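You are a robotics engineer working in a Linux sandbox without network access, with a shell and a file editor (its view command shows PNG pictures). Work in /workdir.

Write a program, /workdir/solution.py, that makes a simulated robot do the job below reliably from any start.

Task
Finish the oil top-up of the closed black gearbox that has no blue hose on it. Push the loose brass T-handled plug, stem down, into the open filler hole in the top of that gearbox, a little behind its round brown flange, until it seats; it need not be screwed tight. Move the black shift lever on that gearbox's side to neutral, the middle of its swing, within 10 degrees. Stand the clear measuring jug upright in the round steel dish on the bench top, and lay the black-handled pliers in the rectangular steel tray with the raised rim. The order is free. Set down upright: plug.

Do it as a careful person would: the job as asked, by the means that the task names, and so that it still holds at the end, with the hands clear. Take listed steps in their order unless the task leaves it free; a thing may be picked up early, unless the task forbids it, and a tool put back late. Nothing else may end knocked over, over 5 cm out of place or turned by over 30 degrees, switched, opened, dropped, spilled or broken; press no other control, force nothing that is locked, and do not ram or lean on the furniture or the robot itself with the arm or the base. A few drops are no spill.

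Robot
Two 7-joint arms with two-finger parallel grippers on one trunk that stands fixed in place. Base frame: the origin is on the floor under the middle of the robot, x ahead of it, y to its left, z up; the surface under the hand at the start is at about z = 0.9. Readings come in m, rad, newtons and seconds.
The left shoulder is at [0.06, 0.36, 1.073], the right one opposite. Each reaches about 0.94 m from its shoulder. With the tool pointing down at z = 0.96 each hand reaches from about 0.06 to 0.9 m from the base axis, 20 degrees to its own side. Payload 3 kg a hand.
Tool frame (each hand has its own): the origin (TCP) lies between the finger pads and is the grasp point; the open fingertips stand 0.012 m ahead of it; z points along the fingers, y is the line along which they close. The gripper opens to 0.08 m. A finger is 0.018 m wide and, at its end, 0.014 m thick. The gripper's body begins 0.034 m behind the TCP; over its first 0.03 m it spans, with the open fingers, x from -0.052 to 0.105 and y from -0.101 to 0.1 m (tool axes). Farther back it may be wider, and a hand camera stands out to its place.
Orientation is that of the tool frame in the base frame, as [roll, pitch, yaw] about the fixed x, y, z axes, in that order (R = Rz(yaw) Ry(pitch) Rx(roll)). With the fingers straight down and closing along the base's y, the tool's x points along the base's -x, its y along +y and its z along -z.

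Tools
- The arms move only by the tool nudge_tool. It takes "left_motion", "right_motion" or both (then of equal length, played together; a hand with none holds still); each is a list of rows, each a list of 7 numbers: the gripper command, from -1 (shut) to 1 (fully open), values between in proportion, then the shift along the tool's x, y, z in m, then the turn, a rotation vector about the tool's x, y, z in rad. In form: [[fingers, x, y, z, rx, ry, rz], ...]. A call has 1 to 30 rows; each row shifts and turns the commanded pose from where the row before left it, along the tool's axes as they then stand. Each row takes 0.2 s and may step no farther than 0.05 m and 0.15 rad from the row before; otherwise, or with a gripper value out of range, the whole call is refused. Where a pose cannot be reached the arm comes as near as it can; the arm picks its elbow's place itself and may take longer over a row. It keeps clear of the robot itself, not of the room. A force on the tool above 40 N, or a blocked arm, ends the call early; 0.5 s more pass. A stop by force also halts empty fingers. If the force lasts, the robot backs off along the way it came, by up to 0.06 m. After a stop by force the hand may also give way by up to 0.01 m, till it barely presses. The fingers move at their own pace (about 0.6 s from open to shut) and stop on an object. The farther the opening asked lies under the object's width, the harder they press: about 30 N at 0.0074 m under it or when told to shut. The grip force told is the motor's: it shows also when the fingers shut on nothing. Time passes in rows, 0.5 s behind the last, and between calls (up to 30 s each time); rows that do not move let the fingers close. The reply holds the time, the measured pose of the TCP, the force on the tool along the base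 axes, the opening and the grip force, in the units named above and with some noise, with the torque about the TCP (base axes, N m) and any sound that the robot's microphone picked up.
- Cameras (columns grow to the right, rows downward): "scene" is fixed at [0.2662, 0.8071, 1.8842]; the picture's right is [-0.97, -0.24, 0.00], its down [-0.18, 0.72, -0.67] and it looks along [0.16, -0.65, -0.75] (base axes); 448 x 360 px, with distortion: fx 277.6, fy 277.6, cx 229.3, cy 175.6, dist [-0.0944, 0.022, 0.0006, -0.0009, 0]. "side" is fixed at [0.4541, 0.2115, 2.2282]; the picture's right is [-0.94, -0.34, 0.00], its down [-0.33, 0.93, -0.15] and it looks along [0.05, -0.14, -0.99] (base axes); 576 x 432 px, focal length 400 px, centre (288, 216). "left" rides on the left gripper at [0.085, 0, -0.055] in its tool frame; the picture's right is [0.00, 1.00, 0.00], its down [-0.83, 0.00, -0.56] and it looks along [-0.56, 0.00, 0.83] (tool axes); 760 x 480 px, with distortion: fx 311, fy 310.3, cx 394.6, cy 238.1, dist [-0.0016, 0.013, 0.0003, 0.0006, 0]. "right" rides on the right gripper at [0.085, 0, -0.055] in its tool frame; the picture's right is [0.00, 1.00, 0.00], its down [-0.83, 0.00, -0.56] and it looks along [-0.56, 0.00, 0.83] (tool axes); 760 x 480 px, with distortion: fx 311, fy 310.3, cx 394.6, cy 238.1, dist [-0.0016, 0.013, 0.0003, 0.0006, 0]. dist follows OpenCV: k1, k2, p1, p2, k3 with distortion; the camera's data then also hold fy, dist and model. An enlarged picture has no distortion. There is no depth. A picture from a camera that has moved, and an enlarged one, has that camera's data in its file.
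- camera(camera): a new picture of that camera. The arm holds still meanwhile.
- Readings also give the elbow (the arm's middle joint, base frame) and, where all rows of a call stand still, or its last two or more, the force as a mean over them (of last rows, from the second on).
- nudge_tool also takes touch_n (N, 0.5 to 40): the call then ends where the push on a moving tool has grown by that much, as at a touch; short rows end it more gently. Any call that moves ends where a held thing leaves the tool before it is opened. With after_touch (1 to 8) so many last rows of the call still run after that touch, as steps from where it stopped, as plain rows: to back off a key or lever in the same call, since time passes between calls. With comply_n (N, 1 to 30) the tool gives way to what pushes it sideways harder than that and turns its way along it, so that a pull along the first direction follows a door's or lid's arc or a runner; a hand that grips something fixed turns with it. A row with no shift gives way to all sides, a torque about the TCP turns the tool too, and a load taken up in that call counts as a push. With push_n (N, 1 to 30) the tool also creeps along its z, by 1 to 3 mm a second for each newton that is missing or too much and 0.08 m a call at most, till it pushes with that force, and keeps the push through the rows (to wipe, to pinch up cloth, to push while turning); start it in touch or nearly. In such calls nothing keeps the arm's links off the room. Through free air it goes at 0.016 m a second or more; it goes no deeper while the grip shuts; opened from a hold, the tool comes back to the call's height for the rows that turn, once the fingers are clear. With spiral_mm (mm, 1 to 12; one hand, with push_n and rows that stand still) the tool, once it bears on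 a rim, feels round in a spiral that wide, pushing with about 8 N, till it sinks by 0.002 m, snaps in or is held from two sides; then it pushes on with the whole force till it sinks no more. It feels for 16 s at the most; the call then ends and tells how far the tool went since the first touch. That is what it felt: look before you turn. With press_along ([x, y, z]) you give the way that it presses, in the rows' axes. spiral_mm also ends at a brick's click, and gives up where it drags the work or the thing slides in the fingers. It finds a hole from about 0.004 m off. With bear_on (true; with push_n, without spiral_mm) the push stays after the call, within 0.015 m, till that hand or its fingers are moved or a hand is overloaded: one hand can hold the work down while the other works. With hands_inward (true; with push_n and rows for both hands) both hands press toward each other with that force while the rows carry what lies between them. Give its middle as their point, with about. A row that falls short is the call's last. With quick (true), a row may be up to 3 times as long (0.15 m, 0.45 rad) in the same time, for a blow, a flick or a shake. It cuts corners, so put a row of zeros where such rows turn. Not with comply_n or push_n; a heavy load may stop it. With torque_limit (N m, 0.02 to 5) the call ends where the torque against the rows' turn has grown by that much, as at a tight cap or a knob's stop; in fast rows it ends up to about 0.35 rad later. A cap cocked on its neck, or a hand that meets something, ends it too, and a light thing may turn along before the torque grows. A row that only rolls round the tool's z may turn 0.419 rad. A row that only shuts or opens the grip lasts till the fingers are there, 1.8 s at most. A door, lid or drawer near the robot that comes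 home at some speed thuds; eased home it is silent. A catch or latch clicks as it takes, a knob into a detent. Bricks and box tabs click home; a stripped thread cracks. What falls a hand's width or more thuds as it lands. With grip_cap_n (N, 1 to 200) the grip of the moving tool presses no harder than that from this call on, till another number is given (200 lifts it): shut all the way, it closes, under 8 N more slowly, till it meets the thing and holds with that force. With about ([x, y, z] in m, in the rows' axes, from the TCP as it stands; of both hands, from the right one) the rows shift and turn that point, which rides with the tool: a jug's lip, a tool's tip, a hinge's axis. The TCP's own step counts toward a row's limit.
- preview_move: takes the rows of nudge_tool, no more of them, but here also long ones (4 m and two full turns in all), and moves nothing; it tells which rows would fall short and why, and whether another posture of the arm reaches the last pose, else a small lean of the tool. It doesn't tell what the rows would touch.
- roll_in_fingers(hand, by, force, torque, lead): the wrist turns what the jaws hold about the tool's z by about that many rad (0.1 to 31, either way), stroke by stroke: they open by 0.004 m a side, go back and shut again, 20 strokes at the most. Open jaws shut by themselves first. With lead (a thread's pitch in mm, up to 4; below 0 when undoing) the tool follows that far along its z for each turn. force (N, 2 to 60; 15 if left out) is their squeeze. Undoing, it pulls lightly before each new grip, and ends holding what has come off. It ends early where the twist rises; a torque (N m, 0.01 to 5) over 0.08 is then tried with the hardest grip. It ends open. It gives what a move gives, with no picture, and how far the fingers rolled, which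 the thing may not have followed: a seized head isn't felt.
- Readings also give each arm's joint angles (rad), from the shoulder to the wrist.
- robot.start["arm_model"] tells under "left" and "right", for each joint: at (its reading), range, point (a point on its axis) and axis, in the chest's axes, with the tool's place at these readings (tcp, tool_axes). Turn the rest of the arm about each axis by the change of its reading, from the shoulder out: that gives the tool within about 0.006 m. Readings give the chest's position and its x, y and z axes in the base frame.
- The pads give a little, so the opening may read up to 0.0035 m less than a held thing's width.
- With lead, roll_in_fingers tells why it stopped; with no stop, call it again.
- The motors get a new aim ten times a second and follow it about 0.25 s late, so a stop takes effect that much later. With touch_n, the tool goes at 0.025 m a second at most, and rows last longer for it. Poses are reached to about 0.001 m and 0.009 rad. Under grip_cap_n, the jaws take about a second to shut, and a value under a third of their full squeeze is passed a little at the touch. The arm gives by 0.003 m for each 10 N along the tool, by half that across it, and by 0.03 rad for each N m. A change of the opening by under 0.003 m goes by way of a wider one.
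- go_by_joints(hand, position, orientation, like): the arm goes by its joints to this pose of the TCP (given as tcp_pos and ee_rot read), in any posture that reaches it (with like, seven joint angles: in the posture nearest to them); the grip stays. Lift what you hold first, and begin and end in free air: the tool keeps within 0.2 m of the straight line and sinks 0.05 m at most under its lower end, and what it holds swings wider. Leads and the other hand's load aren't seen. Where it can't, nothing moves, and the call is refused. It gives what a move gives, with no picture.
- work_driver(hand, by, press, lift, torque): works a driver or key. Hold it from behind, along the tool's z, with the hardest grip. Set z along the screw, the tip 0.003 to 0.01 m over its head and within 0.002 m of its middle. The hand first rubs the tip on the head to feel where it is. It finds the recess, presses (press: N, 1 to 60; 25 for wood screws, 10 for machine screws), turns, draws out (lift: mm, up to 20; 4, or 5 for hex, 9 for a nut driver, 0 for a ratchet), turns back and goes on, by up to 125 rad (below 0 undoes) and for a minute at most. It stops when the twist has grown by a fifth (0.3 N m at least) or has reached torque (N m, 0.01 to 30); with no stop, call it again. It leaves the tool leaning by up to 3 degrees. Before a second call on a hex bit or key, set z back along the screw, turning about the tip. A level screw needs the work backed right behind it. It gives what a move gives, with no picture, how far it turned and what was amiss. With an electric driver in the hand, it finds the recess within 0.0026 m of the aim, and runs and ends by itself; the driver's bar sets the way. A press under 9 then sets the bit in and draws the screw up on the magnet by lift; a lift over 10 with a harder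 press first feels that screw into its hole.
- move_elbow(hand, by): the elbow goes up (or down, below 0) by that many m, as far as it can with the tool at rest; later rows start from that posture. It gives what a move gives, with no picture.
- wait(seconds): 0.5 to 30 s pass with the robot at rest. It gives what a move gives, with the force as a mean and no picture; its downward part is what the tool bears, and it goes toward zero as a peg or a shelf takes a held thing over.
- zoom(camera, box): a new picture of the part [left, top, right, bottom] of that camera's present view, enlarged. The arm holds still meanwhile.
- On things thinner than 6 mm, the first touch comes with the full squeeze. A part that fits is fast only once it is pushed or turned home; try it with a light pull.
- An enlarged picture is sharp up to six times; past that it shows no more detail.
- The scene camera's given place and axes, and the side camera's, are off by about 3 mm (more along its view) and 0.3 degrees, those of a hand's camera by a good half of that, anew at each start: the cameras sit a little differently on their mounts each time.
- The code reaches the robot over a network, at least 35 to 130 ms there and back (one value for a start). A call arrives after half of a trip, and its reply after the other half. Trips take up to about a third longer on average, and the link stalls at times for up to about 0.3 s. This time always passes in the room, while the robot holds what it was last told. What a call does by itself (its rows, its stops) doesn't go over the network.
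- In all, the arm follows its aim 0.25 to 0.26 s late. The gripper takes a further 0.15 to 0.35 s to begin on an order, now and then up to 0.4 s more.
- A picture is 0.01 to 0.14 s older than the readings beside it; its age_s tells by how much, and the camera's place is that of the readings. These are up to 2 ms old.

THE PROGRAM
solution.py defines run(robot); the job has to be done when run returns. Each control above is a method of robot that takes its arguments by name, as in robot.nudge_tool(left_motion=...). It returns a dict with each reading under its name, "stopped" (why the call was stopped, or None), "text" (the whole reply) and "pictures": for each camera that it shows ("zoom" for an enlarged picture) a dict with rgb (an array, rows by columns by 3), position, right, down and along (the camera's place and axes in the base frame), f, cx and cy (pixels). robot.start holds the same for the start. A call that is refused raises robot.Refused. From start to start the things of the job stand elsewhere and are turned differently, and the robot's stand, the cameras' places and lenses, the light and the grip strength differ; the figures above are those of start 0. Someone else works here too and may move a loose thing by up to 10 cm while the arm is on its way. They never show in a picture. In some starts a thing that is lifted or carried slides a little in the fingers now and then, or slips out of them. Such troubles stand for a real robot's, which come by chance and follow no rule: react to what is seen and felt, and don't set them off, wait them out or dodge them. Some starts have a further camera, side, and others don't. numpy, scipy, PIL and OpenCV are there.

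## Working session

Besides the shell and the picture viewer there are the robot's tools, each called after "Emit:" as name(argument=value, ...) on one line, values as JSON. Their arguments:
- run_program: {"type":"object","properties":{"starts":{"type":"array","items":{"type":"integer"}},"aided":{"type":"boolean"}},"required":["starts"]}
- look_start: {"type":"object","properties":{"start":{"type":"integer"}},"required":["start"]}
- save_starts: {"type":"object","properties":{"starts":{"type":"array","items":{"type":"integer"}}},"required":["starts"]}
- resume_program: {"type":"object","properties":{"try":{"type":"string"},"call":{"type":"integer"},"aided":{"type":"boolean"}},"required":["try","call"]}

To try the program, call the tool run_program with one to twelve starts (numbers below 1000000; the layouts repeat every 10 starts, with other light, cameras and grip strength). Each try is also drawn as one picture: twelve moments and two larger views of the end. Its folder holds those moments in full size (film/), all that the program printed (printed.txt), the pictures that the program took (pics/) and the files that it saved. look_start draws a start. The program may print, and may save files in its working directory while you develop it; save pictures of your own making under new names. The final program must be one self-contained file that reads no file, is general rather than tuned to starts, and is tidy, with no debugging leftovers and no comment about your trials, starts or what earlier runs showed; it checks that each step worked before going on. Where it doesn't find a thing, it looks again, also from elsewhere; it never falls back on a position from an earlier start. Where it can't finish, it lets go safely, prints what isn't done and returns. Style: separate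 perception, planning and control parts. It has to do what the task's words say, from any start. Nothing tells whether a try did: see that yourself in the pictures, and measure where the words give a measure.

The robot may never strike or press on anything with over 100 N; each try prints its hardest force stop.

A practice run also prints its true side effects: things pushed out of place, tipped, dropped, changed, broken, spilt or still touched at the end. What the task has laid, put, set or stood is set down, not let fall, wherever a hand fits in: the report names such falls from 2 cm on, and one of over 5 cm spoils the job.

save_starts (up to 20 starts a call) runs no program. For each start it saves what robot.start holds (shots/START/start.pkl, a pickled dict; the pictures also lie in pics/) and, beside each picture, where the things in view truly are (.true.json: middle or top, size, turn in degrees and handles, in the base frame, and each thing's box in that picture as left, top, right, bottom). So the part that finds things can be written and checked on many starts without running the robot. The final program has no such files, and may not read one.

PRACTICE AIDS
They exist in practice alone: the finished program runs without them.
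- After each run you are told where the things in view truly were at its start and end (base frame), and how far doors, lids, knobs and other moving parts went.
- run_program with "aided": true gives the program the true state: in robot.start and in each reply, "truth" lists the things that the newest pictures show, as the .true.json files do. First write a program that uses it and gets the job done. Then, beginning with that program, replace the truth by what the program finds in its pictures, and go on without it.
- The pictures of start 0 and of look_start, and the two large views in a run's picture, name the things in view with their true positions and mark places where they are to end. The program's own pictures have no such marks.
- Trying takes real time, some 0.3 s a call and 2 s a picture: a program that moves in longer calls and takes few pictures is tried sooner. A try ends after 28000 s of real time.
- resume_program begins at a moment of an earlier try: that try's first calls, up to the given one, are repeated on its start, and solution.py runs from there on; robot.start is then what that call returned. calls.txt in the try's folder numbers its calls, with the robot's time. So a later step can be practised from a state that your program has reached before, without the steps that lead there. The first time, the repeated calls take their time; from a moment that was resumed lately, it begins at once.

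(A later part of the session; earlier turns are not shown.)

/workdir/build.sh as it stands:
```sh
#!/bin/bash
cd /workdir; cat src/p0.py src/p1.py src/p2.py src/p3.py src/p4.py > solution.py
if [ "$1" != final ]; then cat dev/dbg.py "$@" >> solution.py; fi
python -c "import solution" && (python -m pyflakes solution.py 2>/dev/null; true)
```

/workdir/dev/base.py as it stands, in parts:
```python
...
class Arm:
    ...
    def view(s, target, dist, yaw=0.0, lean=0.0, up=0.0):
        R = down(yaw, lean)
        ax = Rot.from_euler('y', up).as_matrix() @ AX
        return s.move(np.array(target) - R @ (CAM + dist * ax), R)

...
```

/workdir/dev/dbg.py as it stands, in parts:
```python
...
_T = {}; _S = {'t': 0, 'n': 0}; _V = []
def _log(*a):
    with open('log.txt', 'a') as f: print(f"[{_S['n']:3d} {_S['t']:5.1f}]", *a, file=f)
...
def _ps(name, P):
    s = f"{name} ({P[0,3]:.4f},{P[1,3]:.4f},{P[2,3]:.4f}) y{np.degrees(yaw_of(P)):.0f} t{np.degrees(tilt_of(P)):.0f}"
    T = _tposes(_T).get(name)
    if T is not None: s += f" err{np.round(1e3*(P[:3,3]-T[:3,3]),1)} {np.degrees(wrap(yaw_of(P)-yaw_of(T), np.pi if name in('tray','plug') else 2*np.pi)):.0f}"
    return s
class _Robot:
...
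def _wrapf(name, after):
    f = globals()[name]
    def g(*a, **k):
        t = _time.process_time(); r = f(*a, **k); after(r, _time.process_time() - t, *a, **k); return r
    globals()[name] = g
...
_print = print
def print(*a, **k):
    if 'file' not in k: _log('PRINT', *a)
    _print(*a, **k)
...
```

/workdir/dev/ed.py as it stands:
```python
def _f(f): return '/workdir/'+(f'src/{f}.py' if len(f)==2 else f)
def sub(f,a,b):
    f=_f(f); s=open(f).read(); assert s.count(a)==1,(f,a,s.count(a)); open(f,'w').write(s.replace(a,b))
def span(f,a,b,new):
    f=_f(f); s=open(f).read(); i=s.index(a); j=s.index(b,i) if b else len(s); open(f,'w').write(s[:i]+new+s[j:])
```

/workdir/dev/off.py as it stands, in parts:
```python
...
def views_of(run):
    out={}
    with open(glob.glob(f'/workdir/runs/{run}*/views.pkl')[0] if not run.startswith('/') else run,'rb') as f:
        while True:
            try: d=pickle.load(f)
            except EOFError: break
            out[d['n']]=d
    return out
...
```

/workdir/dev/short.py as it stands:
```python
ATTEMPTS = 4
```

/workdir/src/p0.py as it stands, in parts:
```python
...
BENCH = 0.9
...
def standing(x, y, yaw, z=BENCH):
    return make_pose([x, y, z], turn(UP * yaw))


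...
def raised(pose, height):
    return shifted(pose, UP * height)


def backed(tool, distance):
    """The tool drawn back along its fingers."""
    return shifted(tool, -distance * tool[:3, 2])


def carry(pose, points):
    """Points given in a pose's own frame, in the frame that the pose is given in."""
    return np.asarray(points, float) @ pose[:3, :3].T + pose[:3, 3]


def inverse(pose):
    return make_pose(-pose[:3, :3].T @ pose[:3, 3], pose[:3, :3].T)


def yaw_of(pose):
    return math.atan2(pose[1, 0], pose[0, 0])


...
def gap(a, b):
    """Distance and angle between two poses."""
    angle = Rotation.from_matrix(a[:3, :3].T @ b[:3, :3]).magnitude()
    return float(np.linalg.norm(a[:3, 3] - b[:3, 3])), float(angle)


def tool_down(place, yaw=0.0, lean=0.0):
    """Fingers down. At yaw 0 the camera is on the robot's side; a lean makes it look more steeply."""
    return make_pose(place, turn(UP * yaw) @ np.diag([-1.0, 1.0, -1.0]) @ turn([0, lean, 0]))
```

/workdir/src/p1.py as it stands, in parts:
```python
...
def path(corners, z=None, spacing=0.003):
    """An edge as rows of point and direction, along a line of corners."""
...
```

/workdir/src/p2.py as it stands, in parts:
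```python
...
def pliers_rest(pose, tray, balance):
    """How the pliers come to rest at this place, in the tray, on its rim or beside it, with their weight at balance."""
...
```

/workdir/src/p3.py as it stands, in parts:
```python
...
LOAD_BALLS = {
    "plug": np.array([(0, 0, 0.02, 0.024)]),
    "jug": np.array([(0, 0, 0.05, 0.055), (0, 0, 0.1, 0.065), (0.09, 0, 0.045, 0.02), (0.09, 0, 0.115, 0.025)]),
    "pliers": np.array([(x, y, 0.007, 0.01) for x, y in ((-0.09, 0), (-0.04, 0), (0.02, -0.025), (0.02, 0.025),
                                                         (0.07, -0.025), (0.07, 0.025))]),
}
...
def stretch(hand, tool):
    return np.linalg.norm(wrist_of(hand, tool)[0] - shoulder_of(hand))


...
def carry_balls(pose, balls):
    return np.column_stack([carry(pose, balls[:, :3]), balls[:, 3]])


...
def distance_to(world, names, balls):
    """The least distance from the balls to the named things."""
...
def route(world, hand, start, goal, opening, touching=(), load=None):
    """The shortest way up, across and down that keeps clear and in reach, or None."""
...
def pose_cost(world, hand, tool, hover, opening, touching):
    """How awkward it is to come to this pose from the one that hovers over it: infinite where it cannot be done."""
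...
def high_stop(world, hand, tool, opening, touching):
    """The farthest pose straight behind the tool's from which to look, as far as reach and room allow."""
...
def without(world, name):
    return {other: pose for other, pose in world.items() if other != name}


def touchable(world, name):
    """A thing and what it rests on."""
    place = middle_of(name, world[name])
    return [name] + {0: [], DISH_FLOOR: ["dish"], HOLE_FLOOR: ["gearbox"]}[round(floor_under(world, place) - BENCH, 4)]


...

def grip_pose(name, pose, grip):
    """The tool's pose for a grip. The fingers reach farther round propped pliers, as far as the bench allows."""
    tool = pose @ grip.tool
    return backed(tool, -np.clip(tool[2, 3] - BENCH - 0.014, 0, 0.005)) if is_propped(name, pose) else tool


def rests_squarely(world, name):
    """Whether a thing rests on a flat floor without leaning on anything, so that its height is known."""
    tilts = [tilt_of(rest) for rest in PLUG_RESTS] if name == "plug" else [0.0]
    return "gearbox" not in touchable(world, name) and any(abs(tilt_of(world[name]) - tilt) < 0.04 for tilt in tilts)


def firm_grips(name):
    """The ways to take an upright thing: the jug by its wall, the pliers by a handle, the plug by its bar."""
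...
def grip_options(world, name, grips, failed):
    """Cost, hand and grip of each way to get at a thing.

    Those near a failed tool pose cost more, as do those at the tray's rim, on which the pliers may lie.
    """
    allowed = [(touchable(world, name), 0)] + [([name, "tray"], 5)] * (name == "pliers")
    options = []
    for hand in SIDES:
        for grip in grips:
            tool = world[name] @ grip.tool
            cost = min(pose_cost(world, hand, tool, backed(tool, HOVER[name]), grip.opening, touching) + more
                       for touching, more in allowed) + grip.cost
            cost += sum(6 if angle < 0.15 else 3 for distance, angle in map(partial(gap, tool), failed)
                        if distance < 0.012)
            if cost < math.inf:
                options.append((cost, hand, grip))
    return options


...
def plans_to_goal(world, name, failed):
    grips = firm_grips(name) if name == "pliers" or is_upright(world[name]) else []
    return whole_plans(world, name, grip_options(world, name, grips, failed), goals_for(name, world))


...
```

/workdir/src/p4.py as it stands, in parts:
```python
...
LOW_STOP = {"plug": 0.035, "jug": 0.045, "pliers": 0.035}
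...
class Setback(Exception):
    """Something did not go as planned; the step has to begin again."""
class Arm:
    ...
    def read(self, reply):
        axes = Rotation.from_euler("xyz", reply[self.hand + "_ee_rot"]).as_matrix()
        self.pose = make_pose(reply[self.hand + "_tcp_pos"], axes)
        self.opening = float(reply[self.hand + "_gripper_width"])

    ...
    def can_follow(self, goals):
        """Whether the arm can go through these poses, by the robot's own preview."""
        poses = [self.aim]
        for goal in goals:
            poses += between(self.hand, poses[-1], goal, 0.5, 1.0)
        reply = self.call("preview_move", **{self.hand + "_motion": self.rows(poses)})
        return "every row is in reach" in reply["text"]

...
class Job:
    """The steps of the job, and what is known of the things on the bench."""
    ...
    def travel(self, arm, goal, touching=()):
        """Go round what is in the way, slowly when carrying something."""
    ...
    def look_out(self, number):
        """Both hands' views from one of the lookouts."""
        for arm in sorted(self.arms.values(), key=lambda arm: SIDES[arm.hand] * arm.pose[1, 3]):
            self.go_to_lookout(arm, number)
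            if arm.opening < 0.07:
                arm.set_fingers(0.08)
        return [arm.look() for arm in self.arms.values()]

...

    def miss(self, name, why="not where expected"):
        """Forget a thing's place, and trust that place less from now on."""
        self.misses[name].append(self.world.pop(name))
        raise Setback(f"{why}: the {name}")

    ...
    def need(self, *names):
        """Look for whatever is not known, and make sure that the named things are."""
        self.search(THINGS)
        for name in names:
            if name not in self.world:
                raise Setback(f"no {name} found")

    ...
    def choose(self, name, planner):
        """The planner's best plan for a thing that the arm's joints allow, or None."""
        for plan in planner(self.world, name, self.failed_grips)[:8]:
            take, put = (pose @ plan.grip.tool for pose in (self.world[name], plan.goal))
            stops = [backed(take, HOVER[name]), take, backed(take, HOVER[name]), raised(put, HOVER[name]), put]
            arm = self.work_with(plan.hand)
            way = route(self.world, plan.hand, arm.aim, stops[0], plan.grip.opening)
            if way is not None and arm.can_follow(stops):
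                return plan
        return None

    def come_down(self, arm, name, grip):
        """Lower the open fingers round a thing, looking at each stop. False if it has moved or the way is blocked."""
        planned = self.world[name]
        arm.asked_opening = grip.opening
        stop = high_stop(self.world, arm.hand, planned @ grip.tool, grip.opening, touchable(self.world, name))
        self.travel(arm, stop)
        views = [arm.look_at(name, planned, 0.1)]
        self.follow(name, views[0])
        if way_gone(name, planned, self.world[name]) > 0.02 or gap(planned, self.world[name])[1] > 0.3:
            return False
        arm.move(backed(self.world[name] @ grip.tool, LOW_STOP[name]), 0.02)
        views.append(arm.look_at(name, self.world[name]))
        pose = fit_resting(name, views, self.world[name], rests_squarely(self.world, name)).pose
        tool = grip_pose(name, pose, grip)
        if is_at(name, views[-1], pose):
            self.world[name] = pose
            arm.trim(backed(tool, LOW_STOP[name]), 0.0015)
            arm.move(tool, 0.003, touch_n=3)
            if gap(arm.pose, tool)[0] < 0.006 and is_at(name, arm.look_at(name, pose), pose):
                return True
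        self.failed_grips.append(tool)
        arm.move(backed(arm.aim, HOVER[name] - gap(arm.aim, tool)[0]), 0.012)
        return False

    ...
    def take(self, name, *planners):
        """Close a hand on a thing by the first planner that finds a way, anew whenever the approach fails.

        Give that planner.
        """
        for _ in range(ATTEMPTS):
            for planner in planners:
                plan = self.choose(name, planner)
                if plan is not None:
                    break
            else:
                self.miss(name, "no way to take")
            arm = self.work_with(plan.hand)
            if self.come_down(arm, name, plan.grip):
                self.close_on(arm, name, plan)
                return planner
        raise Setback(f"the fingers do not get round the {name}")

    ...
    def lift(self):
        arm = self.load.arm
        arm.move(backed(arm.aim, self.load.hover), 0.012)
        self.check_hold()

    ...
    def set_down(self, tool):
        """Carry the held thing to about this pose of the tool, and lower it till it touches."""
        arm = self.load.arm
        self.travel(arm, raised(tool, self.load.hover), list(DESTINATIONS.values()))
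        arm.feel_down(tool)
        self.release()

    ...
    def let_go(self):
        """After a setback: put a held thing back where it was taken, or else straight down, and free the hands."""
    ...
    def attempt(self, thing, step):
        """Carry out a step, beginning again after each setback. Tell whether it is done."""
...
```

```bash
cd /workdir; awk '/LIES 4/{f=1} f' runs/034_start5/log.txt | grep -v "  fit " | head -90 | cut -c1-200
```

```text
[348 579.8] LIES 4 {'name': 'circlip pliers', 'centre': [0.332, 0.551, 0.924], 'size': [0.18, 0.054, 0.014], 'yaw': -98.0, 'tilt': 20, 'foot_top_z': [0.899, 0.949]}
[350 579.8] sight 2 [0.65, 0.49, 0.46, 0.44, 0.44] pliers (0.3214,0.5627,0.9150) y75 t22 err[ 1.5  0.9 14. ] -1 4.9s
[350 579.8] sight 2 [0.65, 0.39, 0.37, 0.35, 0.35] pliers (0.3214,0.5625,0.9150) y75 t22 err[ 1.5  0.7 14. ] -1 3.1s
[351 579.8] sight 1 [0.71, 0.58, 0.31, 0.24, 0.04] pliers (0.3202,0.5627,0.9151) y75 t18 err[ 0.3  0.9 14.1] -1 1.1s
[352 579.8] sight 1 [0.44, 0.37, 0.33, 0.13] pliers (0.3962,-0.4371,0.9000) y-93 t0 err[  76.3 -998.8   -1. ] -168 0.4s
[353 579.8] sight 1 [0.45, 0.38, 0.23, 0.02] pliers (0.4030,-0.4902,0.9000) y-92 t0 err[   83.1 -1052.     -1. ] -168 0.4s
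[354 579.8] sight 1 [0.71, 0.28, 0.26, 0.03] pliers (0.3205,0.5627,0.9151) y75 t18 err[ 0.6  0.9 14.1] -0 0.9s
[355 579.8] sight 1 [0.64, 0.36, 0.34, 0.26, 0.18] pliers (0.3218,0.5635,0.9150) y75 t22 err[ 1.9  1.7 14. ] -1 1.0s
[355 579.8] plans_to_goal pliers 4 [('l', 5.82, -88), ('l', 5.97, 57), ('l', 6.16, -122), ('l', 6.28, 91)] 0.0s
[357 597.6]    mv l 15  [0.2717 0.5983 1.3721] w 0.0236 j7 -2.094  
[358 600.0]    mv l 9  [0.2669 0.5933 1.0216] w 0.0236 j7 -2.234  
[359 600.0] sight 1 [0.66, 0.65, 0.43, 0.4, 0.32] pliers (0.3237,0.5593,0.9150) y76 t22 err[ 3.8 -2.4 14. ] 1 1.9s
[360 603.8]    mv l 4  [0.2923 0.5828 0.9526] w 0.0236 j7 -2.236  
[361 603.8] is_at True 361 pliers (0.3234,0.5620,0.9156) y75 t18 err[ 3.5  0.2 14.6] -0
[362 605.2]    mv l 1  [0.2938 0.5839 0.9492] w 0.0236 j7 -2.239  
[363 608.1]    mv l 12 {'touch_n': 3} [0.2989 0.5805 0.9261] w 0.0236 j7 -2.255 STOP touch 
[364 609.5]    mv l 4  [0.2882 0.5868 0.9642] w 0.0236 j7 -2.234  
[364 609.5] plans_to_goal pliers 4 [('l', 5.99, 57), ('l', 6.16, -122), ('l', 9.26, 91), ('l', 11.8, -88)] 0.0s
[366 610.7]    mv l 2  [0.2896 0.5851 1.0368] w 0.0236 j7 -2.168  
[367 616.5]    mv l 25  [0.3111 0.5847 1.0369] w 0.0236 j7 0.023  
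[368 616.5] sight 1 [0.85, 0.79, 0.41, 0.38, 0.35] pliers (0.3202,0.5600,0.9150) y76 t22 err[ 0.4 -1.8 14. ] 0 2.0s
[369 620.3]    mv l 4  [0.3272 0.5722 0.9657] w 0.0236 j7 -0.033  
[370 620.3] is_at True 370 pliers (0.3213,0.5606,0.9118) y75 t18 err[ 1.4 -1.2 10.8] -0
[371 621.7]    mv l 1  [0.3294 0.5722 0.9588] w 0.0236 j7 -0.037  
[372 624.4]    mv l 12 {'touch_n': 3} [0.3356 0.5682 0.9377] w 0.0236 j7 -0.068 STOP touch 
[373 625.8]    mv l 4  [0.3245 0.5739 0.9729] w 0.0236 j7 -0.016  
[373 625.8] plans_to_goal pliers 4 [('l', 9.16, -121), ('l', 9.36, 91), ('l', 11.89, -88), ('l', 11.98, 58)] 0.0s
[375 627.0]    mv l 2  [0.325  0.5749 1.0365] w 0.0236 j7 0.072  
[376 633.7]    mv l 30  [0.307  0.5838 1.0334] w 0.0236 j7 -2.611  
[377 633.7] sight 1 [0.68, 0.38, 0.37, 0.35, 0.34] pliers (0.3244,0.5586,0.9150) y76 t22 err[ 3.7 -2.9 14. ] -1 2.1s
[378 637.6]    mv l 4  [0.3304 0.5708 0.9634] w 0.0236 j7 -2.616  
[379 637.6] is_at True 379 pliers (0.3240,0.5564,0.9110) y75 t18 err[ 3.3 -5.2 10. ] -1
[380 639.1]    mv l 1  [0.3319 0.5674 0.957 ] w 0.0236 j7 -2.604  
[381 639.9]    mv l 1  [0.3326 0.5688 0.9572] w 0.0236 j7 -2.62  
[382 642.4]    mv l 12 {'touch_n': 3} [0.3399 0.5656 0.9378] w 0.0235 j7 -2.627 STOP touch 
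[383 643.9]    mv l 4  [0.3293 0.5723 0.9718] w 0.0237 j7 -2.615  
[383 643.9] plans_to_goal pliers 4 [('l', 9.43, 91), ('l', 11.96, -88), ('l', 15.0, 58), ('l', 15.17, -121)] 0.1s
[385 645.1]    mv l 2  [0.2801 0.5733 1.0208] w 0.0237 j7 -2.644  
[386 651.8]    mv l 30  [0.271  0.5871 1.0201] w 0.0237 j7 0.103  
[387 653.2]    mv l 4  [0.2697 0.59   1.021 ] w 0.0237 j7 0.405  
[388 653.2] sight 1 [0.83, 0.57, 0.4, 0.4, 0.38] pliers (0.3219,0.5593,0.9150) y76 t22 err[ 1.2 -2.3 14. ] -1 2.2s
[389 657.2]    mv l 4  [0.2908 0.5809 0.9491] w 0.0237 j7 0.353  
[390 657.2] is_at True 390 pliers (0.3228,0.5600,0.9114) y76 t18 err[ 2.1 -1.5 10.4] -1
[391 658.5]    mv l 1  [0.2919 0.5807 0.9463] w 0.0237 j7 0.347  
[392 661.2]    mv l 12 {'touch_n': 3} [0.2973 0.5779 0.9256] w 0.0237 j7 0.312 STOP touch 
[393 662.7]    mv l 4  [0.2877 0.5834 0.9602] w 0.0237 j7 0.367  
[393 662.7] PRINT pliers: the fingers do not get round the pliers
[394 663.9]    mv l 1 {'grip_cap_n': 200} [0.2877 0.5833 0.9602] w 0.0386 j7 0.367  
[395 666.3]    mv l 9 {'touch_n': 8} [0.2747 0.5894 1.0043] w 0.0386 j7 0.407  
[396 669.0]    mv l 10  [0.2762 0.59   1.3716] w 0.0386 j7 0.684  
[397 672.6]    mv l 15  [0.3088 0.2679 1.3672] w 0.0386 j7 -0.017  
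[398 674.6]    mv l 1 {'grip_cap_n': 200} [0.3087 0.2679 1.3673] w 0.08 j7 -0.017  
[400 674.6] sight 2 [0.68, 0.48, 0.46, 0.43, 0.4] pliers (0.3224,0.5637,0.9150) y75 t22 err[ 1.7  2.1 14. ] -2 5.1s
[400 674.6] sight 2 [0.65, 0.4, 0.38, 0.36, 0.36] pliers (0.3218,0.5633,0.9151) y75 t19 err[ 1.1  1.8 14.1] -2 3.5s
[401 674.6] sight 1 [0.7, 0.59, 0.31, 0.26, 0.06] pliers (0.3216,0.5636,0.9151) y76 t18 err[ 0.9  2.1 14.1] -1 1.2s
[402 674.6] sight 1 [0.41, 0.14] pliers (0.3970,-0.4382,0.9000) y-94 t0 err[  76.3 -999.8   -1. ] -170 0.4s
[403 674.6] sight 1 [0.67, 0.3, 0.27, 0.06] pliers (0.3226,0.5643,0.9150) y75 t22 err[ 1.9  2.7 14. ] -1 1.2s
[404 674.6] sight 1 [0.69, 0.59, 0.34, 0.31, 0.08] pliers (0.3216,0.5635,0.9151) y75 t18 err[ 0.9  2.  14.1] -1 1.0s
[404 674.6] plans_to_goal pliers 4 [('l', 9.15, -121), ('l', 11.98, 58), ('l', 14.79, -88), ('l', 15.25, 91)] 0.1s
[406 693.3]    mv l 19  [0.308  0.5848 1.3695] w 0.024 j7 -2.283  
[407 695.7]    mv l 9  [0.3088 0.5866 1.0363] w 0.024 j7 -2.323  
[408 695.7] sight 1 [0.68, 0.6, 0.38, 0.35, 0.35] pliers (0.3246,0.5597,0.9151) y76 t19 err[ 3.9 -1.9 14.1] -1 2.2s
[409 699.8]    mv l 4  [0.3316 0.5712 0.9657] w 0.024 j7 -2.26  
[410 699.8] is_at True 410 pliers (0.3241,0.5572,0.9119) y75 t18 err[ 3.5 -4.3 10.9] -1
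[411 701.2]    mv l 1  [0.3324 0.5678 0.9588] w 0.024 j7 -2.244  
[412 703.7]    mv l 12 {'touch_n': 3} [0.338  0.5666 0.9378] w 0.024 j7 -2.225 STOP touch 
[413 705.1]    mv l 4  [0.3278 0.5709 0.9741] w 0.024 j7 -2.267  
[413 705.1] plans_to_goal pliers 4 [('l', 14.93, -88), ('l', 15.41, 91), ('l', 18.0, 58), ('l', 21.17, -121)] 0.1s
[415 706.4]    mv l 2  [0.279  0.5696 1.0201] w 0.024 j7 -2.363  
[416 708.2]    mv l 6  [0.2712 0.5892 1.0217] w 0.024 j7 -1.934  
[417 708.2] sight 1 [0.69, 0.58, 0.31, 0.29, 0.29] pliers (0.3246,0.5613,0.9151) y76 t19 err[ 3.9 -0.3 14.1] -1 2.2s
[418 712.3]    mv l 4  [0.2919 0.5804 0.9541] w 0.024 j7 -1.883  
[419 712.3] is_at True 419 pliers (0.3245,0.5613,0.9155) y76 t19 err[ 3.8 -0.3 14.5] -1
[420 713.8]    mv l 1  [0.2937 0.583  0.9493] w 0.024 j7 -1.885  
[421 716.6]    mv l 12 {'touch_n': 3} [0.3011 0.5811 0.9265] w 0.024 j7 -1.864 STOP touch 
[422 718.0]    mv l 4  [0.2891 0.5865 0.9641] w 0.024 j7 -1.904  
[422 718.0] plans_to_goal pliers 4 [('l', 17.99, 58), ('l', 18.35, 91), ('l', 20.87, -88), ('l', 21.16, -121)] 0.0s
[424 719.3]    mv l 2  [0.2905 0.5852 1.0371] w 0.024 j7 -1.885  
[425 724.9]    mv l 25  [0.3078 0.583  1.0376] w 0.024 j7 0.244  
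[426 724.9] sight 1 [0.86, 0.41, 0.38, 0.38, 0.37] pliers (0.3215,0.5605,0.9150) y76 t22 err[ 0.8 -1.  14. ] -0 2.1s
[427 728.8]    mv l 4  [0.327  0.5717 0.9668] w 0.024 j7 0.195  
[428 728.8] is_at True 428 pliers (0.3226,0.5612,0.9118) y76 t19 err[ 1.9 -0.4 10.8] -1
[429 730.2]    mv l 1  [0.3293 0.5718 0.9599] w 0.024 j7 0.194  
[430 731.1]    mv l 1  [0.33   0.5734 0.9583] w 0.024 j7 0.194  
[431 733.5]    mv l 12 {'touch_n': 3} [0.3368 0.5716 0.9376] w 0.0239 j7 0.159 STOP touch 
[432 734.9]    mv l 4  [0.3264 0.5768 0.973 ] w 0.024 j7 0.204  
[432 734.9] plans_to_goal pliers 4 [('l', 18.4, 92), ('l', 20.93, -87), ('l', 23.98, 58), ('l', 24.15, -121)] 0.1s
[434 736.2]    mv l 2  [0.2777 0.5761 1.0196] w 0.024 j7 0.209  
[435 738.2]    mv l 7  [0.2684 0.5935 1.0225] w 0.024 j7 0.627  
[436 738.2] sight 1 [0.82, 0.44, 0.43, 0.33, 0.31] pliers (0.3222,0.5596,0.9150) y76 t22 err[ 1.5 -2.  14. ] -0 2.2s
```

```bash
cd /workdir; cat dev/drop2.py; ls dev | head -100; cd dev; cat > t28.py <<'EOF'
from off import *
V=views_of('034_start3'); W=dict(V[236]['world']); W['pliers']=pliers_rest(standing(.3223,.2875,np.radians(59)),W['tray'],-0.04)
print(W['pliers'], W['tray'])
P=plans_to_goal(W,'pliers',[])
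for p in P:
    t=W['pliers']@p.grip.tool; s=tool_down([.31,-.27,1.37],0,.1)
    print(p.hand,p.cost,stretch(p.hand,t),stretch(p.hand,backed(t,.05)),route(W,p.hand,s,backed(t,.05),.024) is not None)
EOF
python t28.py
```

```text
# dev: forced drops along the carry, in the whole flow, to practise recovery
_D = dict(jug=[1, (0.03, 0.36)], pliers=[1, (0.03, 0.3)], plug=[2, (0.02, 0.36)])
_rng = np.random.default_rng()
_mv = Arm.move
_TN = {'plug': 'oil filler plug', 'jug': 'measuring jug', 'pliers': 'circlip pliers'}
def _move(s, goal, *a, **k):
    j = _S['job']; L = j.load
    if L and L.arm is s and _D[L.name][0] and L.plan.grip.widest < 0.02:
        if _D.get('load') is not L: _D['load'] = L; _D['left'] = _rng.uniform(*_D[L.name][1])
        d = gap(s.aim, goal)[0]
        if d > _D['left'] and 'touch_n' not in k:
            P = between(s.hand, s.aim, goal, 0.005, 0.05); _mv(s, P[min(len(P) - 1, int(len(P) * _D['left'] / d))], *a)
            _D[L.name][0] -= 1; s.set_fingers(s.opening + 0.004); s.stay(3); s.set_fingers(0)
            _log('DROP', L.name, 'at', s.pose[:3, 3]); _D['report'] = L.name
            j.check_hold()
        _D['left'] -= d
    return _mv(s, goal, *a, **k)
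Arm.move = _move
_nd = Job.need
def _need(s, *a):
    try: _nd(s, *a)
    finally:
        th = _D.pop('report', 0)
        if th:
            t = _T.get(_TN[th], {}); P = s.world.get(th)
            _log('LIES', t.get('centre'), t.get('tilt'), t.get('yaw'), 'seen', None if P is None else (middle_of(th, P).round(3), round(np.degrees(tilt_of(P)))))
Job.need = _need
at.pkl
at1.py
base.py
cal.py
ch1.py
ch2.py
ch3.py
ch4.py
dbg.py
drop.py
drop2.py
e1.py
e2.py
e3.py
e4.py
e40.py
e5.py
e6.py
e7.py
e8.py
ed.py
final_024.py
final_030.py
lv1.py
lv2.py
lv_collect.py
m1.py
m2.py
m3.py
mont.py
o1.txt
o2.txt
off.py
only_pliers.py
pl2.py
pl3.py
pl_collect.py
pts.pkl
rep.sh
rim.py
seen111.py
short.py
sstat.py
t1.py
t2.py
t20.py
t21.py
t22.py
t23.pkl
t23.py
t24.py
t24_0.pkl
t24_1.pkl
t24r.py
t25.py
t26.py
t27.py
t3.py
t4.py
t5.py
t6.py
t7.py
t8.py
t8b.py
u1.py
u10.py
u11.py
u12.py
u13.py
u14.py
u2.py
u3.py
u4.py
u5.py
u6.py
u7.py
u8.py
u9.py
w1.py
w10.py
w11.py
w12.py
w2.py
w3.py
w4.py
w5.py
w6.py
w7.py
w8.py
w9.py
x1.py
[[ 0.4636 -0.7276 -0.5056  0.3223]
 [ 0.8656  0.4937  0.0832  0.2875]
 [ 0.1891 -0.4762  0.8587  0.9175]
 [ 0.      0.      0.      1.    ]] [[ 0.1252  0.9921 -0.      0.4181]
 [-0.9921  0.1252  0.      0.1985]
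 [ 0.     -0.      1.      0.9   ]
 [ 0.      0.      0.      1.    ]]
right 6.281751068714486 0.5997162911778591 0.6025204608174028 False
right 6.404398313876564 0.612050524651767 0.614798438942384 False
right 6.829858537586341 0.5997162911778591 0.6025204608174028 False
right 7.54202037137876 0.612050524651767 0.614798438942384 False
```

```bash
cd /workdir/dev; cat > e41.py <<'EOF'
from ed import *
span('p3','def grip_pose(','def rests_squarely','''def grip_pose(name, pose, grip):
    """The tool's pose for a grip. On pliers it points straight down, and reaches deeper where they are propped."""
    tool = pose @ grip.tool
    if name != "pliers":
        return tool
    x, y, handle = carry(tool, [0, 0, 0.008])
    height = np.clip(BENCH + 0.016, handle + 0.004, handle + 0.008)
    return tool_down([x, y, height], math.atan2(-tool[1, 0], -tool[0, 0]))


''')
sub('p3','''            tool = world[name] @ grip.tool
            cost = min(''','''            tool = grip_pose(name, world[name], grip)
            cost = min(''')
sub('p4','''            take, put = (pose @ plan.grip.tool for pose in (self.world[name], plan.goal))''',
'''            take, put = (grip_pose(name, pose, plan.grip) for pose in (self.world[name], plan.goal))''')
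sub('p4','''        stop = high_stop(self.world, arm.hand, planned @ grip.tool, grip.opening, touchable(self.world, name))
        self.travel(arm, stop)
''','''        tool = grip_pose(name, planned, grip)
        self.travel(arm, high_stop(self.world, arm.hand, tool, grip.opening, touchable(self.world, name)))
''')
sub('p4','''backed(self.world[name] @ grip.tool, LOW_STOP[name])''','''backed(grip_pose(name, self.world[name], grip), LOW_STOP[name])''')
sub('p4','''    def miss(self, name, why="not where expected"):''','''    def miss(self, name, complaint="no {} where expected"):''')
sub('p4','''Setback(f"{why}: the {name}")''','''Setback(complaint.format(name))''')
sub('p4','''"no way to take")''','''"no way to take the {}")''')
EOF
python e41.py; cd ..; cat > dev/rim2.py <<'EOF'
# dev: let the pliers go over the tray's far rim, about as they are carried, and practise taking them from there
def run(robot):
    try:
        job = Job(_Robot(robot)); rng = np.random.default_rng(int(1e4 * robot.start['left_tcp_pos'][0]) + 1)
        job.need('tray', 'pliers')
        for k in range(4):
            try:
                job.need('tray', 'pliers')
                job.take('pliers', plans_to_goal); arm = job.load.arm; job.lift()
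                for _ in range(3000):
                    T = job.world['tray']; s = rng.choice([-1, 1]); short = rng.random() < .4
                    p = (s * .116, rng.uniform(-.08, .08)) if short else (rng.uniform(-.11, .11), s * .086)
                    yaw = yaw_of(T) + np.pi / 2 * short + np.pi * rng.integers(2) + rng.normal(0, .35)
                    p = carry(T, [*p, 0]); P = standing(*p[:2], yaw, BENCH + .018) @ standing(rng.uniform(-.03, .03), rng.uniform(-.025, .025), 0, 0)
                    B = carry_balls(P, LOAD_BALLS['pliers'])
                    if p[0] < T[0, 3] or B[:, 0].max() > .57 or distance_to(job.world, ['plug', 'gearbox'], B) < .05: continue
                    tool = P @ inverse(job.held)
                    if pose_cost(without(job.world, 'pliers'), arm.hand, tool, raised(tool, .05), .024, ['tray']) < 5 and arm.can_follow([raised(tool, .05), tool]): break
                job.set_down(tool)
            except Setback as e:
                print('setup', e); job.let_go()
            job.world.pop('pliers', None); job.look_out(0)
            _log('LIES', k, _T['circlip pliers'])
            ok = job.attempt("pliers", partial(job.move_into, "pliers"))
            print('round', k, 'tilt', eval(open('log.txt').read().split('LIES')[-1].split('\n')[0][2:]).get('tilt'), ok)
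            if not ok: break
    except Exception: _log(_tb.format_exc()); _print(_tb.format_exc()[-600:])
_wrapf('is_at', lambda r, t, name, view, pose: _log('is_at', r, view.n, _ps(name, pose)))
EOF
./build.sh dev/rim2.py dev/short.py; awk 'length>120 {print FILENAME": "FNR}' src/*.py; python - <<'EOF'
import sys; sys.path.insert(0,'/workdir/dev')
from off import *
P=standing(.5,.3,1.2)
for g in firm_grips('pliers'): print(gap(P@g.tool, grip_pose('pliers',P,g)), gap(raised(P,.002)@g.tool, grip_pose('pliers',raised(P,.002),g)))
EOF
```

```text
(0.0, 1.6610458694610717e-16) (0.0, 1.6610458694610717e-16)
(0.0, 4.148086574673272e-17) (0.0, 4.148086574673272e-17)
(0.0, 5.241543612141165e-17) (0.0, 5.241543612141165e-17)
(0.0, 3.4926570824562497e-17) (0.0, 3.4926570824562497e-17)
```

Emit:
run_program(starts=[5,1,6], aided=true)

```text
start 5: the program ran to its end; ended at 388 s after 246 calls; force stops 0; side effects: none; picture: runs/035_start5/film.png
truly, at the start (base frame, m): oil filler plug middle [0.44, 0.2, 0.918], turned -90.0 degrees; bolted gearbox middle [0.686, 0.08, 1.065], turned 90.0 degrees; bolted shift lever middle [0.615, -0.017, 1.171], turned to 31.9 degrees (shut -32.0, open 32.0); measuring jug middle [0.44, -0.122, 0.972], turned 98.0 degrees; parts dish top [0.665, -0.194, 0.914], turned -163.0 degrees; circlip pliers middle [0.571, 0.419, 0.905], turned -90.0 degrees; drying tray top [0.41, 0.505, 0.901], turned 96.0 degrees; bolted output coupling middle [0.52, 0.06, 1.112], turned to 0.0 degrees (shut 0.0, open 360.0)
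truly, at the end (base frame, m): oil filler plug middle [0.44, 0.2, 0.918], turned -90.0 degrees; bolted gearbox middle [0.686, 0.08, 1.065], turned 90.0 degrees; bolted shift lever middle [0.615, -0.017, 1.171], turned to 31.9 degrees (shut -32.0, open 32.0); measuring jug middle [0.44, -0.122, 0.972], turned 98.0 degrees; parts dish top [0.665, -0.194, 0.914], turned -163.0 degrees; circlip pliers middle [0.408, 0.507, 0.909], turned 103.0 degrees; drying tray top [0.429, 0.509, 0.901], turned 96.0 degrees; pliers handle middle [0.442, 0.495, 0.91], turned to -0.0 degrees (shut 0.0, open 14.0); drying tray middle [0.429, 0.509, 0.909], turned 96.0 degrees; pump drive gear middle [0.661, 0.404, 0.907], turned -96.0 degrees; neutral switch middle [0.639, 0.354, 0.91], turned -135.0 degrees; pump ring gear middle [0.666, 0.404, 0.907], turned -95.0 degrees; breather middle [0.642, 0.333, 0.907], turned 37.0 degrees; washer middle [0.64, 0.312, 0.901], turned -90.0 degrees; cap nut middle [0.643, 0.298, 0.904], turned -90.0 degrees; nut middle [0.656, 0.309, 0.903], turned -80.0 degrees
truly, parts that move: bolted shift lever turns from -32 (shut) to 32 (open) degrees: 31.9 at the start, 31.9 to 31.9 on the way, 31.9 at the end; bolted output coupling turns from 0 (shut) to 360 (open) degrees: 0 at the start, 0 to 0 on the way, 0 at the end; outer mounting bolt turns from 0 (shut) to 9474 (open) degrees: 0 at the start, 0 to 0 on the way, 0 at the end; bolt shank slides from 0 (shut) to 42 (open) mm: 0 at the start, 0 to 0 on the way, 0 at the end; inner mounting bolt turns from 0 (shut) to 14283 (open) degrees: 0 at the start, 0 to 0 on the way, 0 at the end; bolt shank slides from 0 (shut) to 63 (open) mm: 0 at the start, 0 to 0 on the way, 0 at the end; pliers handle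 turns from 0 (shut) to 14 (open) degrees: -0 at the start, -0 to 2.7 on the way, -0 at the end
setup the fingers did not close on the pliers
round 0 tilt 0 True
setup the pliers slipped out of the fingers
round 1 tilt 0 True
pliers: stopped in row 8 (left hand): the held thing left the tool; the commanded pose is now the measured one
round 2 tilt 19 True
round 3 tilt 14 True

start 1: the program ran to its end; ended at 353 s after 232 calls; force stops 0; side effects: drying tray was pushed out of place; picture: runs/035_start1/film.png
truly, at the start (base frame, m): oil filler plug middle [0.39, 0.1, 0.918], turned -90.0 degrees; bolted gearbox middle [0.636, -0.02, 1.065], turned 90.0 degrees; bolted shift lever middle [0.565, -0.118, 1.171], turned to 31.9 degrees (shut -32.0, open 32.0); measuring jug middle [0.27, -0.122, 0.972], turned -90.0 degrees; parts dish top [0.62, -0.314, 0.914], turned -57.0 degrees; circlip pliers middle [0.522, 0.319, 0.905], turned -90.0 degrees; drying tray top [0.336, 0.28, 0.901], turned 15.0 degrees; outer mounting bolt middle [0.65, 0.183, 1.149], turned to 0.0 degrees (shut 0.0, open 9474.0); bolt shank middle [0.65, 0.157, 1.149], slid to 0.0 (shut 0.0, open 0.042); bolted output coupling middle [0.47, -0.04, 1.112], turned to 0.0 degrees (shut 0.0, open 360.0); clutch spring middle [0.812, 0.247, 1.189], turned -82.0 degrees; clutch spring middle [0.8, 0.337, 1.195], turned -82.0 degrees; clutch spring middle [0.815, 0.225, 1.165], turned -82.0 degrees; clutch spring middle [0.796, 0.363, 1.174], turned -82.0 degrees
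truly, at the end (base frame, m): oil filler plug middle [0.404, 0.092, 0.918], turned -90.0 degrees; bolted gearbox middle [0.636, -0.02, 1.065], turned 90.0 degrees; bolted shift lever middle [0.565, -0.118, 1.171], turned to 31.9 degrees (shut -32.0, open 32.0); measuring jug middle [0.27, -0.122, 0.972], turned -90.0 degrees; parts dish top [0.62, -0.314, 0.914], turned -57.0 degrees; circlip pliers middle [0.404, 0.242, 0.909], turned -128.0 degrees; drying tray top [0.393, 0.255, 0.901], turned 46.0 degrees; pliers handle middle [0.392, 0.275, 0.91], turned to 0.1 degrees (shut 0.0, open 14.0); drying tray middle [0.393, 0.255, 0.909], turned 46.0 degrees; neutral switch middle [0.589, 0.253, 0.91], turned -135.0 degrees; breather middle [0.592, 0.233, 0.907], turned 37.0 degrees; pump drive gear middle [0.611, 0.304, 0.907], turned -96.0 degrees; pump ring gear middle [0.616, 0.304, 0.907], turned -95.0 degrees; washer middle [0.59, 0.212, 0.901], turned -90.0 degrees; cap nut middle [0.593, 0.198, 0.904], turned -90.0 degrees; nut middle [0.606, 0.209, 0.903], turned -80.0 degrees
truly, parts that move: bolted shift lever turns from -32 (shut) to 32 (open) degrees: 31.9 at the start, 31.9 to 31.9 on the way, 31.9 at the end; outer mounting bolt turns from 0 (shut) to 9474 (open) degrees: 0 at the start, 0 to 0 on the way, 0 at the end; bolt shank slides from 0 (shut) to 42 (open) mm: 0 at the start, 0 to 0 on the way, 0 at the end; bolted output coupling turns from 0 (shut) to 360 (open) degrees: 0 at the start, 0 to 0 on the way, 0 at the end; inner mounting bolt turns from 0 (shut) to 14283 (open) degrees: 0 at the start, 0 to 0 on the way, 0 at the end; bolt shank slides from 0 (shut) to 63 (open) mm: 0 at the start, 0 to 0 on the way, 0 at the end; bolted input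 shaft turns from 0 (shut) to 360 (open) degrees: 0 at the start, 0 to 0 on the way, 0 at the end; pliers handle turns from 0 (shut) to 14 (open) degrees: -0 at the start, -0 to 0.5 on the way, 0.1 at the end
setup the pliers slipped out of the fingers
round 0 tilt 0 True
round 1 tilt 12 True
round 2 tilt 0 True
round 3 tilt 26 True

start 6: the program ran to its end; ended at 726 s after 451 calls; force stops 0; side effects: none; picture: runs/035_start6/film.png
truly, at the start (base frame, m): oil filler plug middle [0.39, 0.15, 0.918], turned -90.0 degrees; bolted gearbox middle [0.636, 0.03, 1.065], turned 90.0 degrees; bolted shift lever middle [0.565, -0.067, 1.171], turned to 31.9 degrees (shut -32.0, open 32.0); measuring jug middle [0.338, -0.207, 0.972], turned -91.0 degrees; parts dish top [0.53, -0.348, 0.914], turned 157.0 degrees; circlip pliers middle [0.521, 0.369, 0.905], turned -90.0 degrees; drying tray top [0.345, 0.454, 0.901], turned 89.0 degrees; bolted output coupling middle [0.47, 0.01, 1.112], turned to 0.0 degrees (shut 0.0, open 360.0); bolt shank middle [0.65, 0.207, 1.149], slid to 0.0 (shut 0.0, open 0.042); outer mounting bolt middle [0.65, 0.233, 1.149], turned to 0.0 degrees (shut 0.0, open 9474.0); bolt shank middle [0.65, -0.12, 1.148], slid to 0.0 (shut 0.0, open 0.063); inner mounting bolt middle [0.65, -0.157, 1.148], turned to 0.0 degrees (shut 0.0, open 14283.0); clutch spring middle [0.812, 0.297, 1.189], turned -82.0 degrees; clutch spring middle [0.815, 0.275, 1.165], turned -82.0 degrees; clutch spring middle [0.799, 0.387, 1.195], turned -82.0 degrees
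truly, at the end (base frame, m): oil filler plug middle [0.39, 0.15, 0.918], turned -90.0 degrees; bolted gearbox middle [0.636, 0.03, 1.065], turned 90.0 degrees; bolted shift lever middle [0.565, -0.067, 1.171], turned to 31.9 degrees (shut -32.0, open 32.0); measuring jug middle [0.338, -0.207, 0.972], turned -91.0 degrees; parts dish top [0.53, -0.348, 0.914], turned 157.0 degrees; circlip pliers middle [0.359, 0.458, 0.909], turned -71.0 degrees; drying tray top [0.354, 0.464, 0.901], turned 90.0 degrees; pliers handle middle [0.324, 0.466, 0.91], turned to -0.0 degrees (shut 0.0, open 14.0); drying tray middle [0.354, 0.464, 0.909], turned 90.0 degrees; pump drive gear middle [0.611, 0.354, 0.907], turned -96.0 degrees; pump ring gear middle [0.616, 0.354, 0.907], turned -95.0 degrees; neutral switch middle [0.589, 0.304, 0.91], turned -135.0 degrees; breather middle [0.592, 0.283, 0.907], turned 37.0 degrees; washer middle [0.59, 0.262, 0.901], turned -90.0 degrees; shift arm middle [0.63, 0.271, 0.908], turned -109.0 degrees; pump housing middle [0.718, 0.447, 0.918], turned -90.0 degrees
truly, parts that move: bolted shift lever turns from -32 (shut) to 32 (open) degrees: 31.9 at the start, 31.9 to 31.9 on the way, 31.9 at the end; bolted output coupling turns from 0 (shut) to 360 (open) degrees: 0 at the start, 0 to 0 on the way, 0 at the end; bolt shank slides from 0 (shut) to 42 (open) mm: 0 at the start, 0 to 0 on the way, 0 at the end; outer mounting bolt turns from 0 (shut) to 9474 (open) degrees: 0 at the start, 0 to 0 on the way, 0 at the end; bolt shank slides from 0 (shut) to 63 (open) mm: 0 at the start, 0 to 0 on the way, 0 at the end; inner mounting bolt turns from 0 (shut) to 14283 (open) degrees: 0 at the start, 0 to 0 on the way, 0 at the end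; pliers handle turns from 0 (shut) to 14 (open) degrees: -0 at the start, -0 to 3.6 on the way, -0 at the end; gauge needle turns from 0 (shut) to 270 (open) degrees: 26.9 at the start, 26.9 to 26.9 on the way, 26.9 at the end
round 0 tilt 23 True
round 1 tilt 8 True
pliers: the tray is out of reach with the pliers held this way
pliers: no tray where expected
pliers: the left arm fell short
round 2 tilt 23 True
pliers: the tray is out of reach with the pliers held this way
pliers: no tray where expected
round 3 tilt 29 True
```

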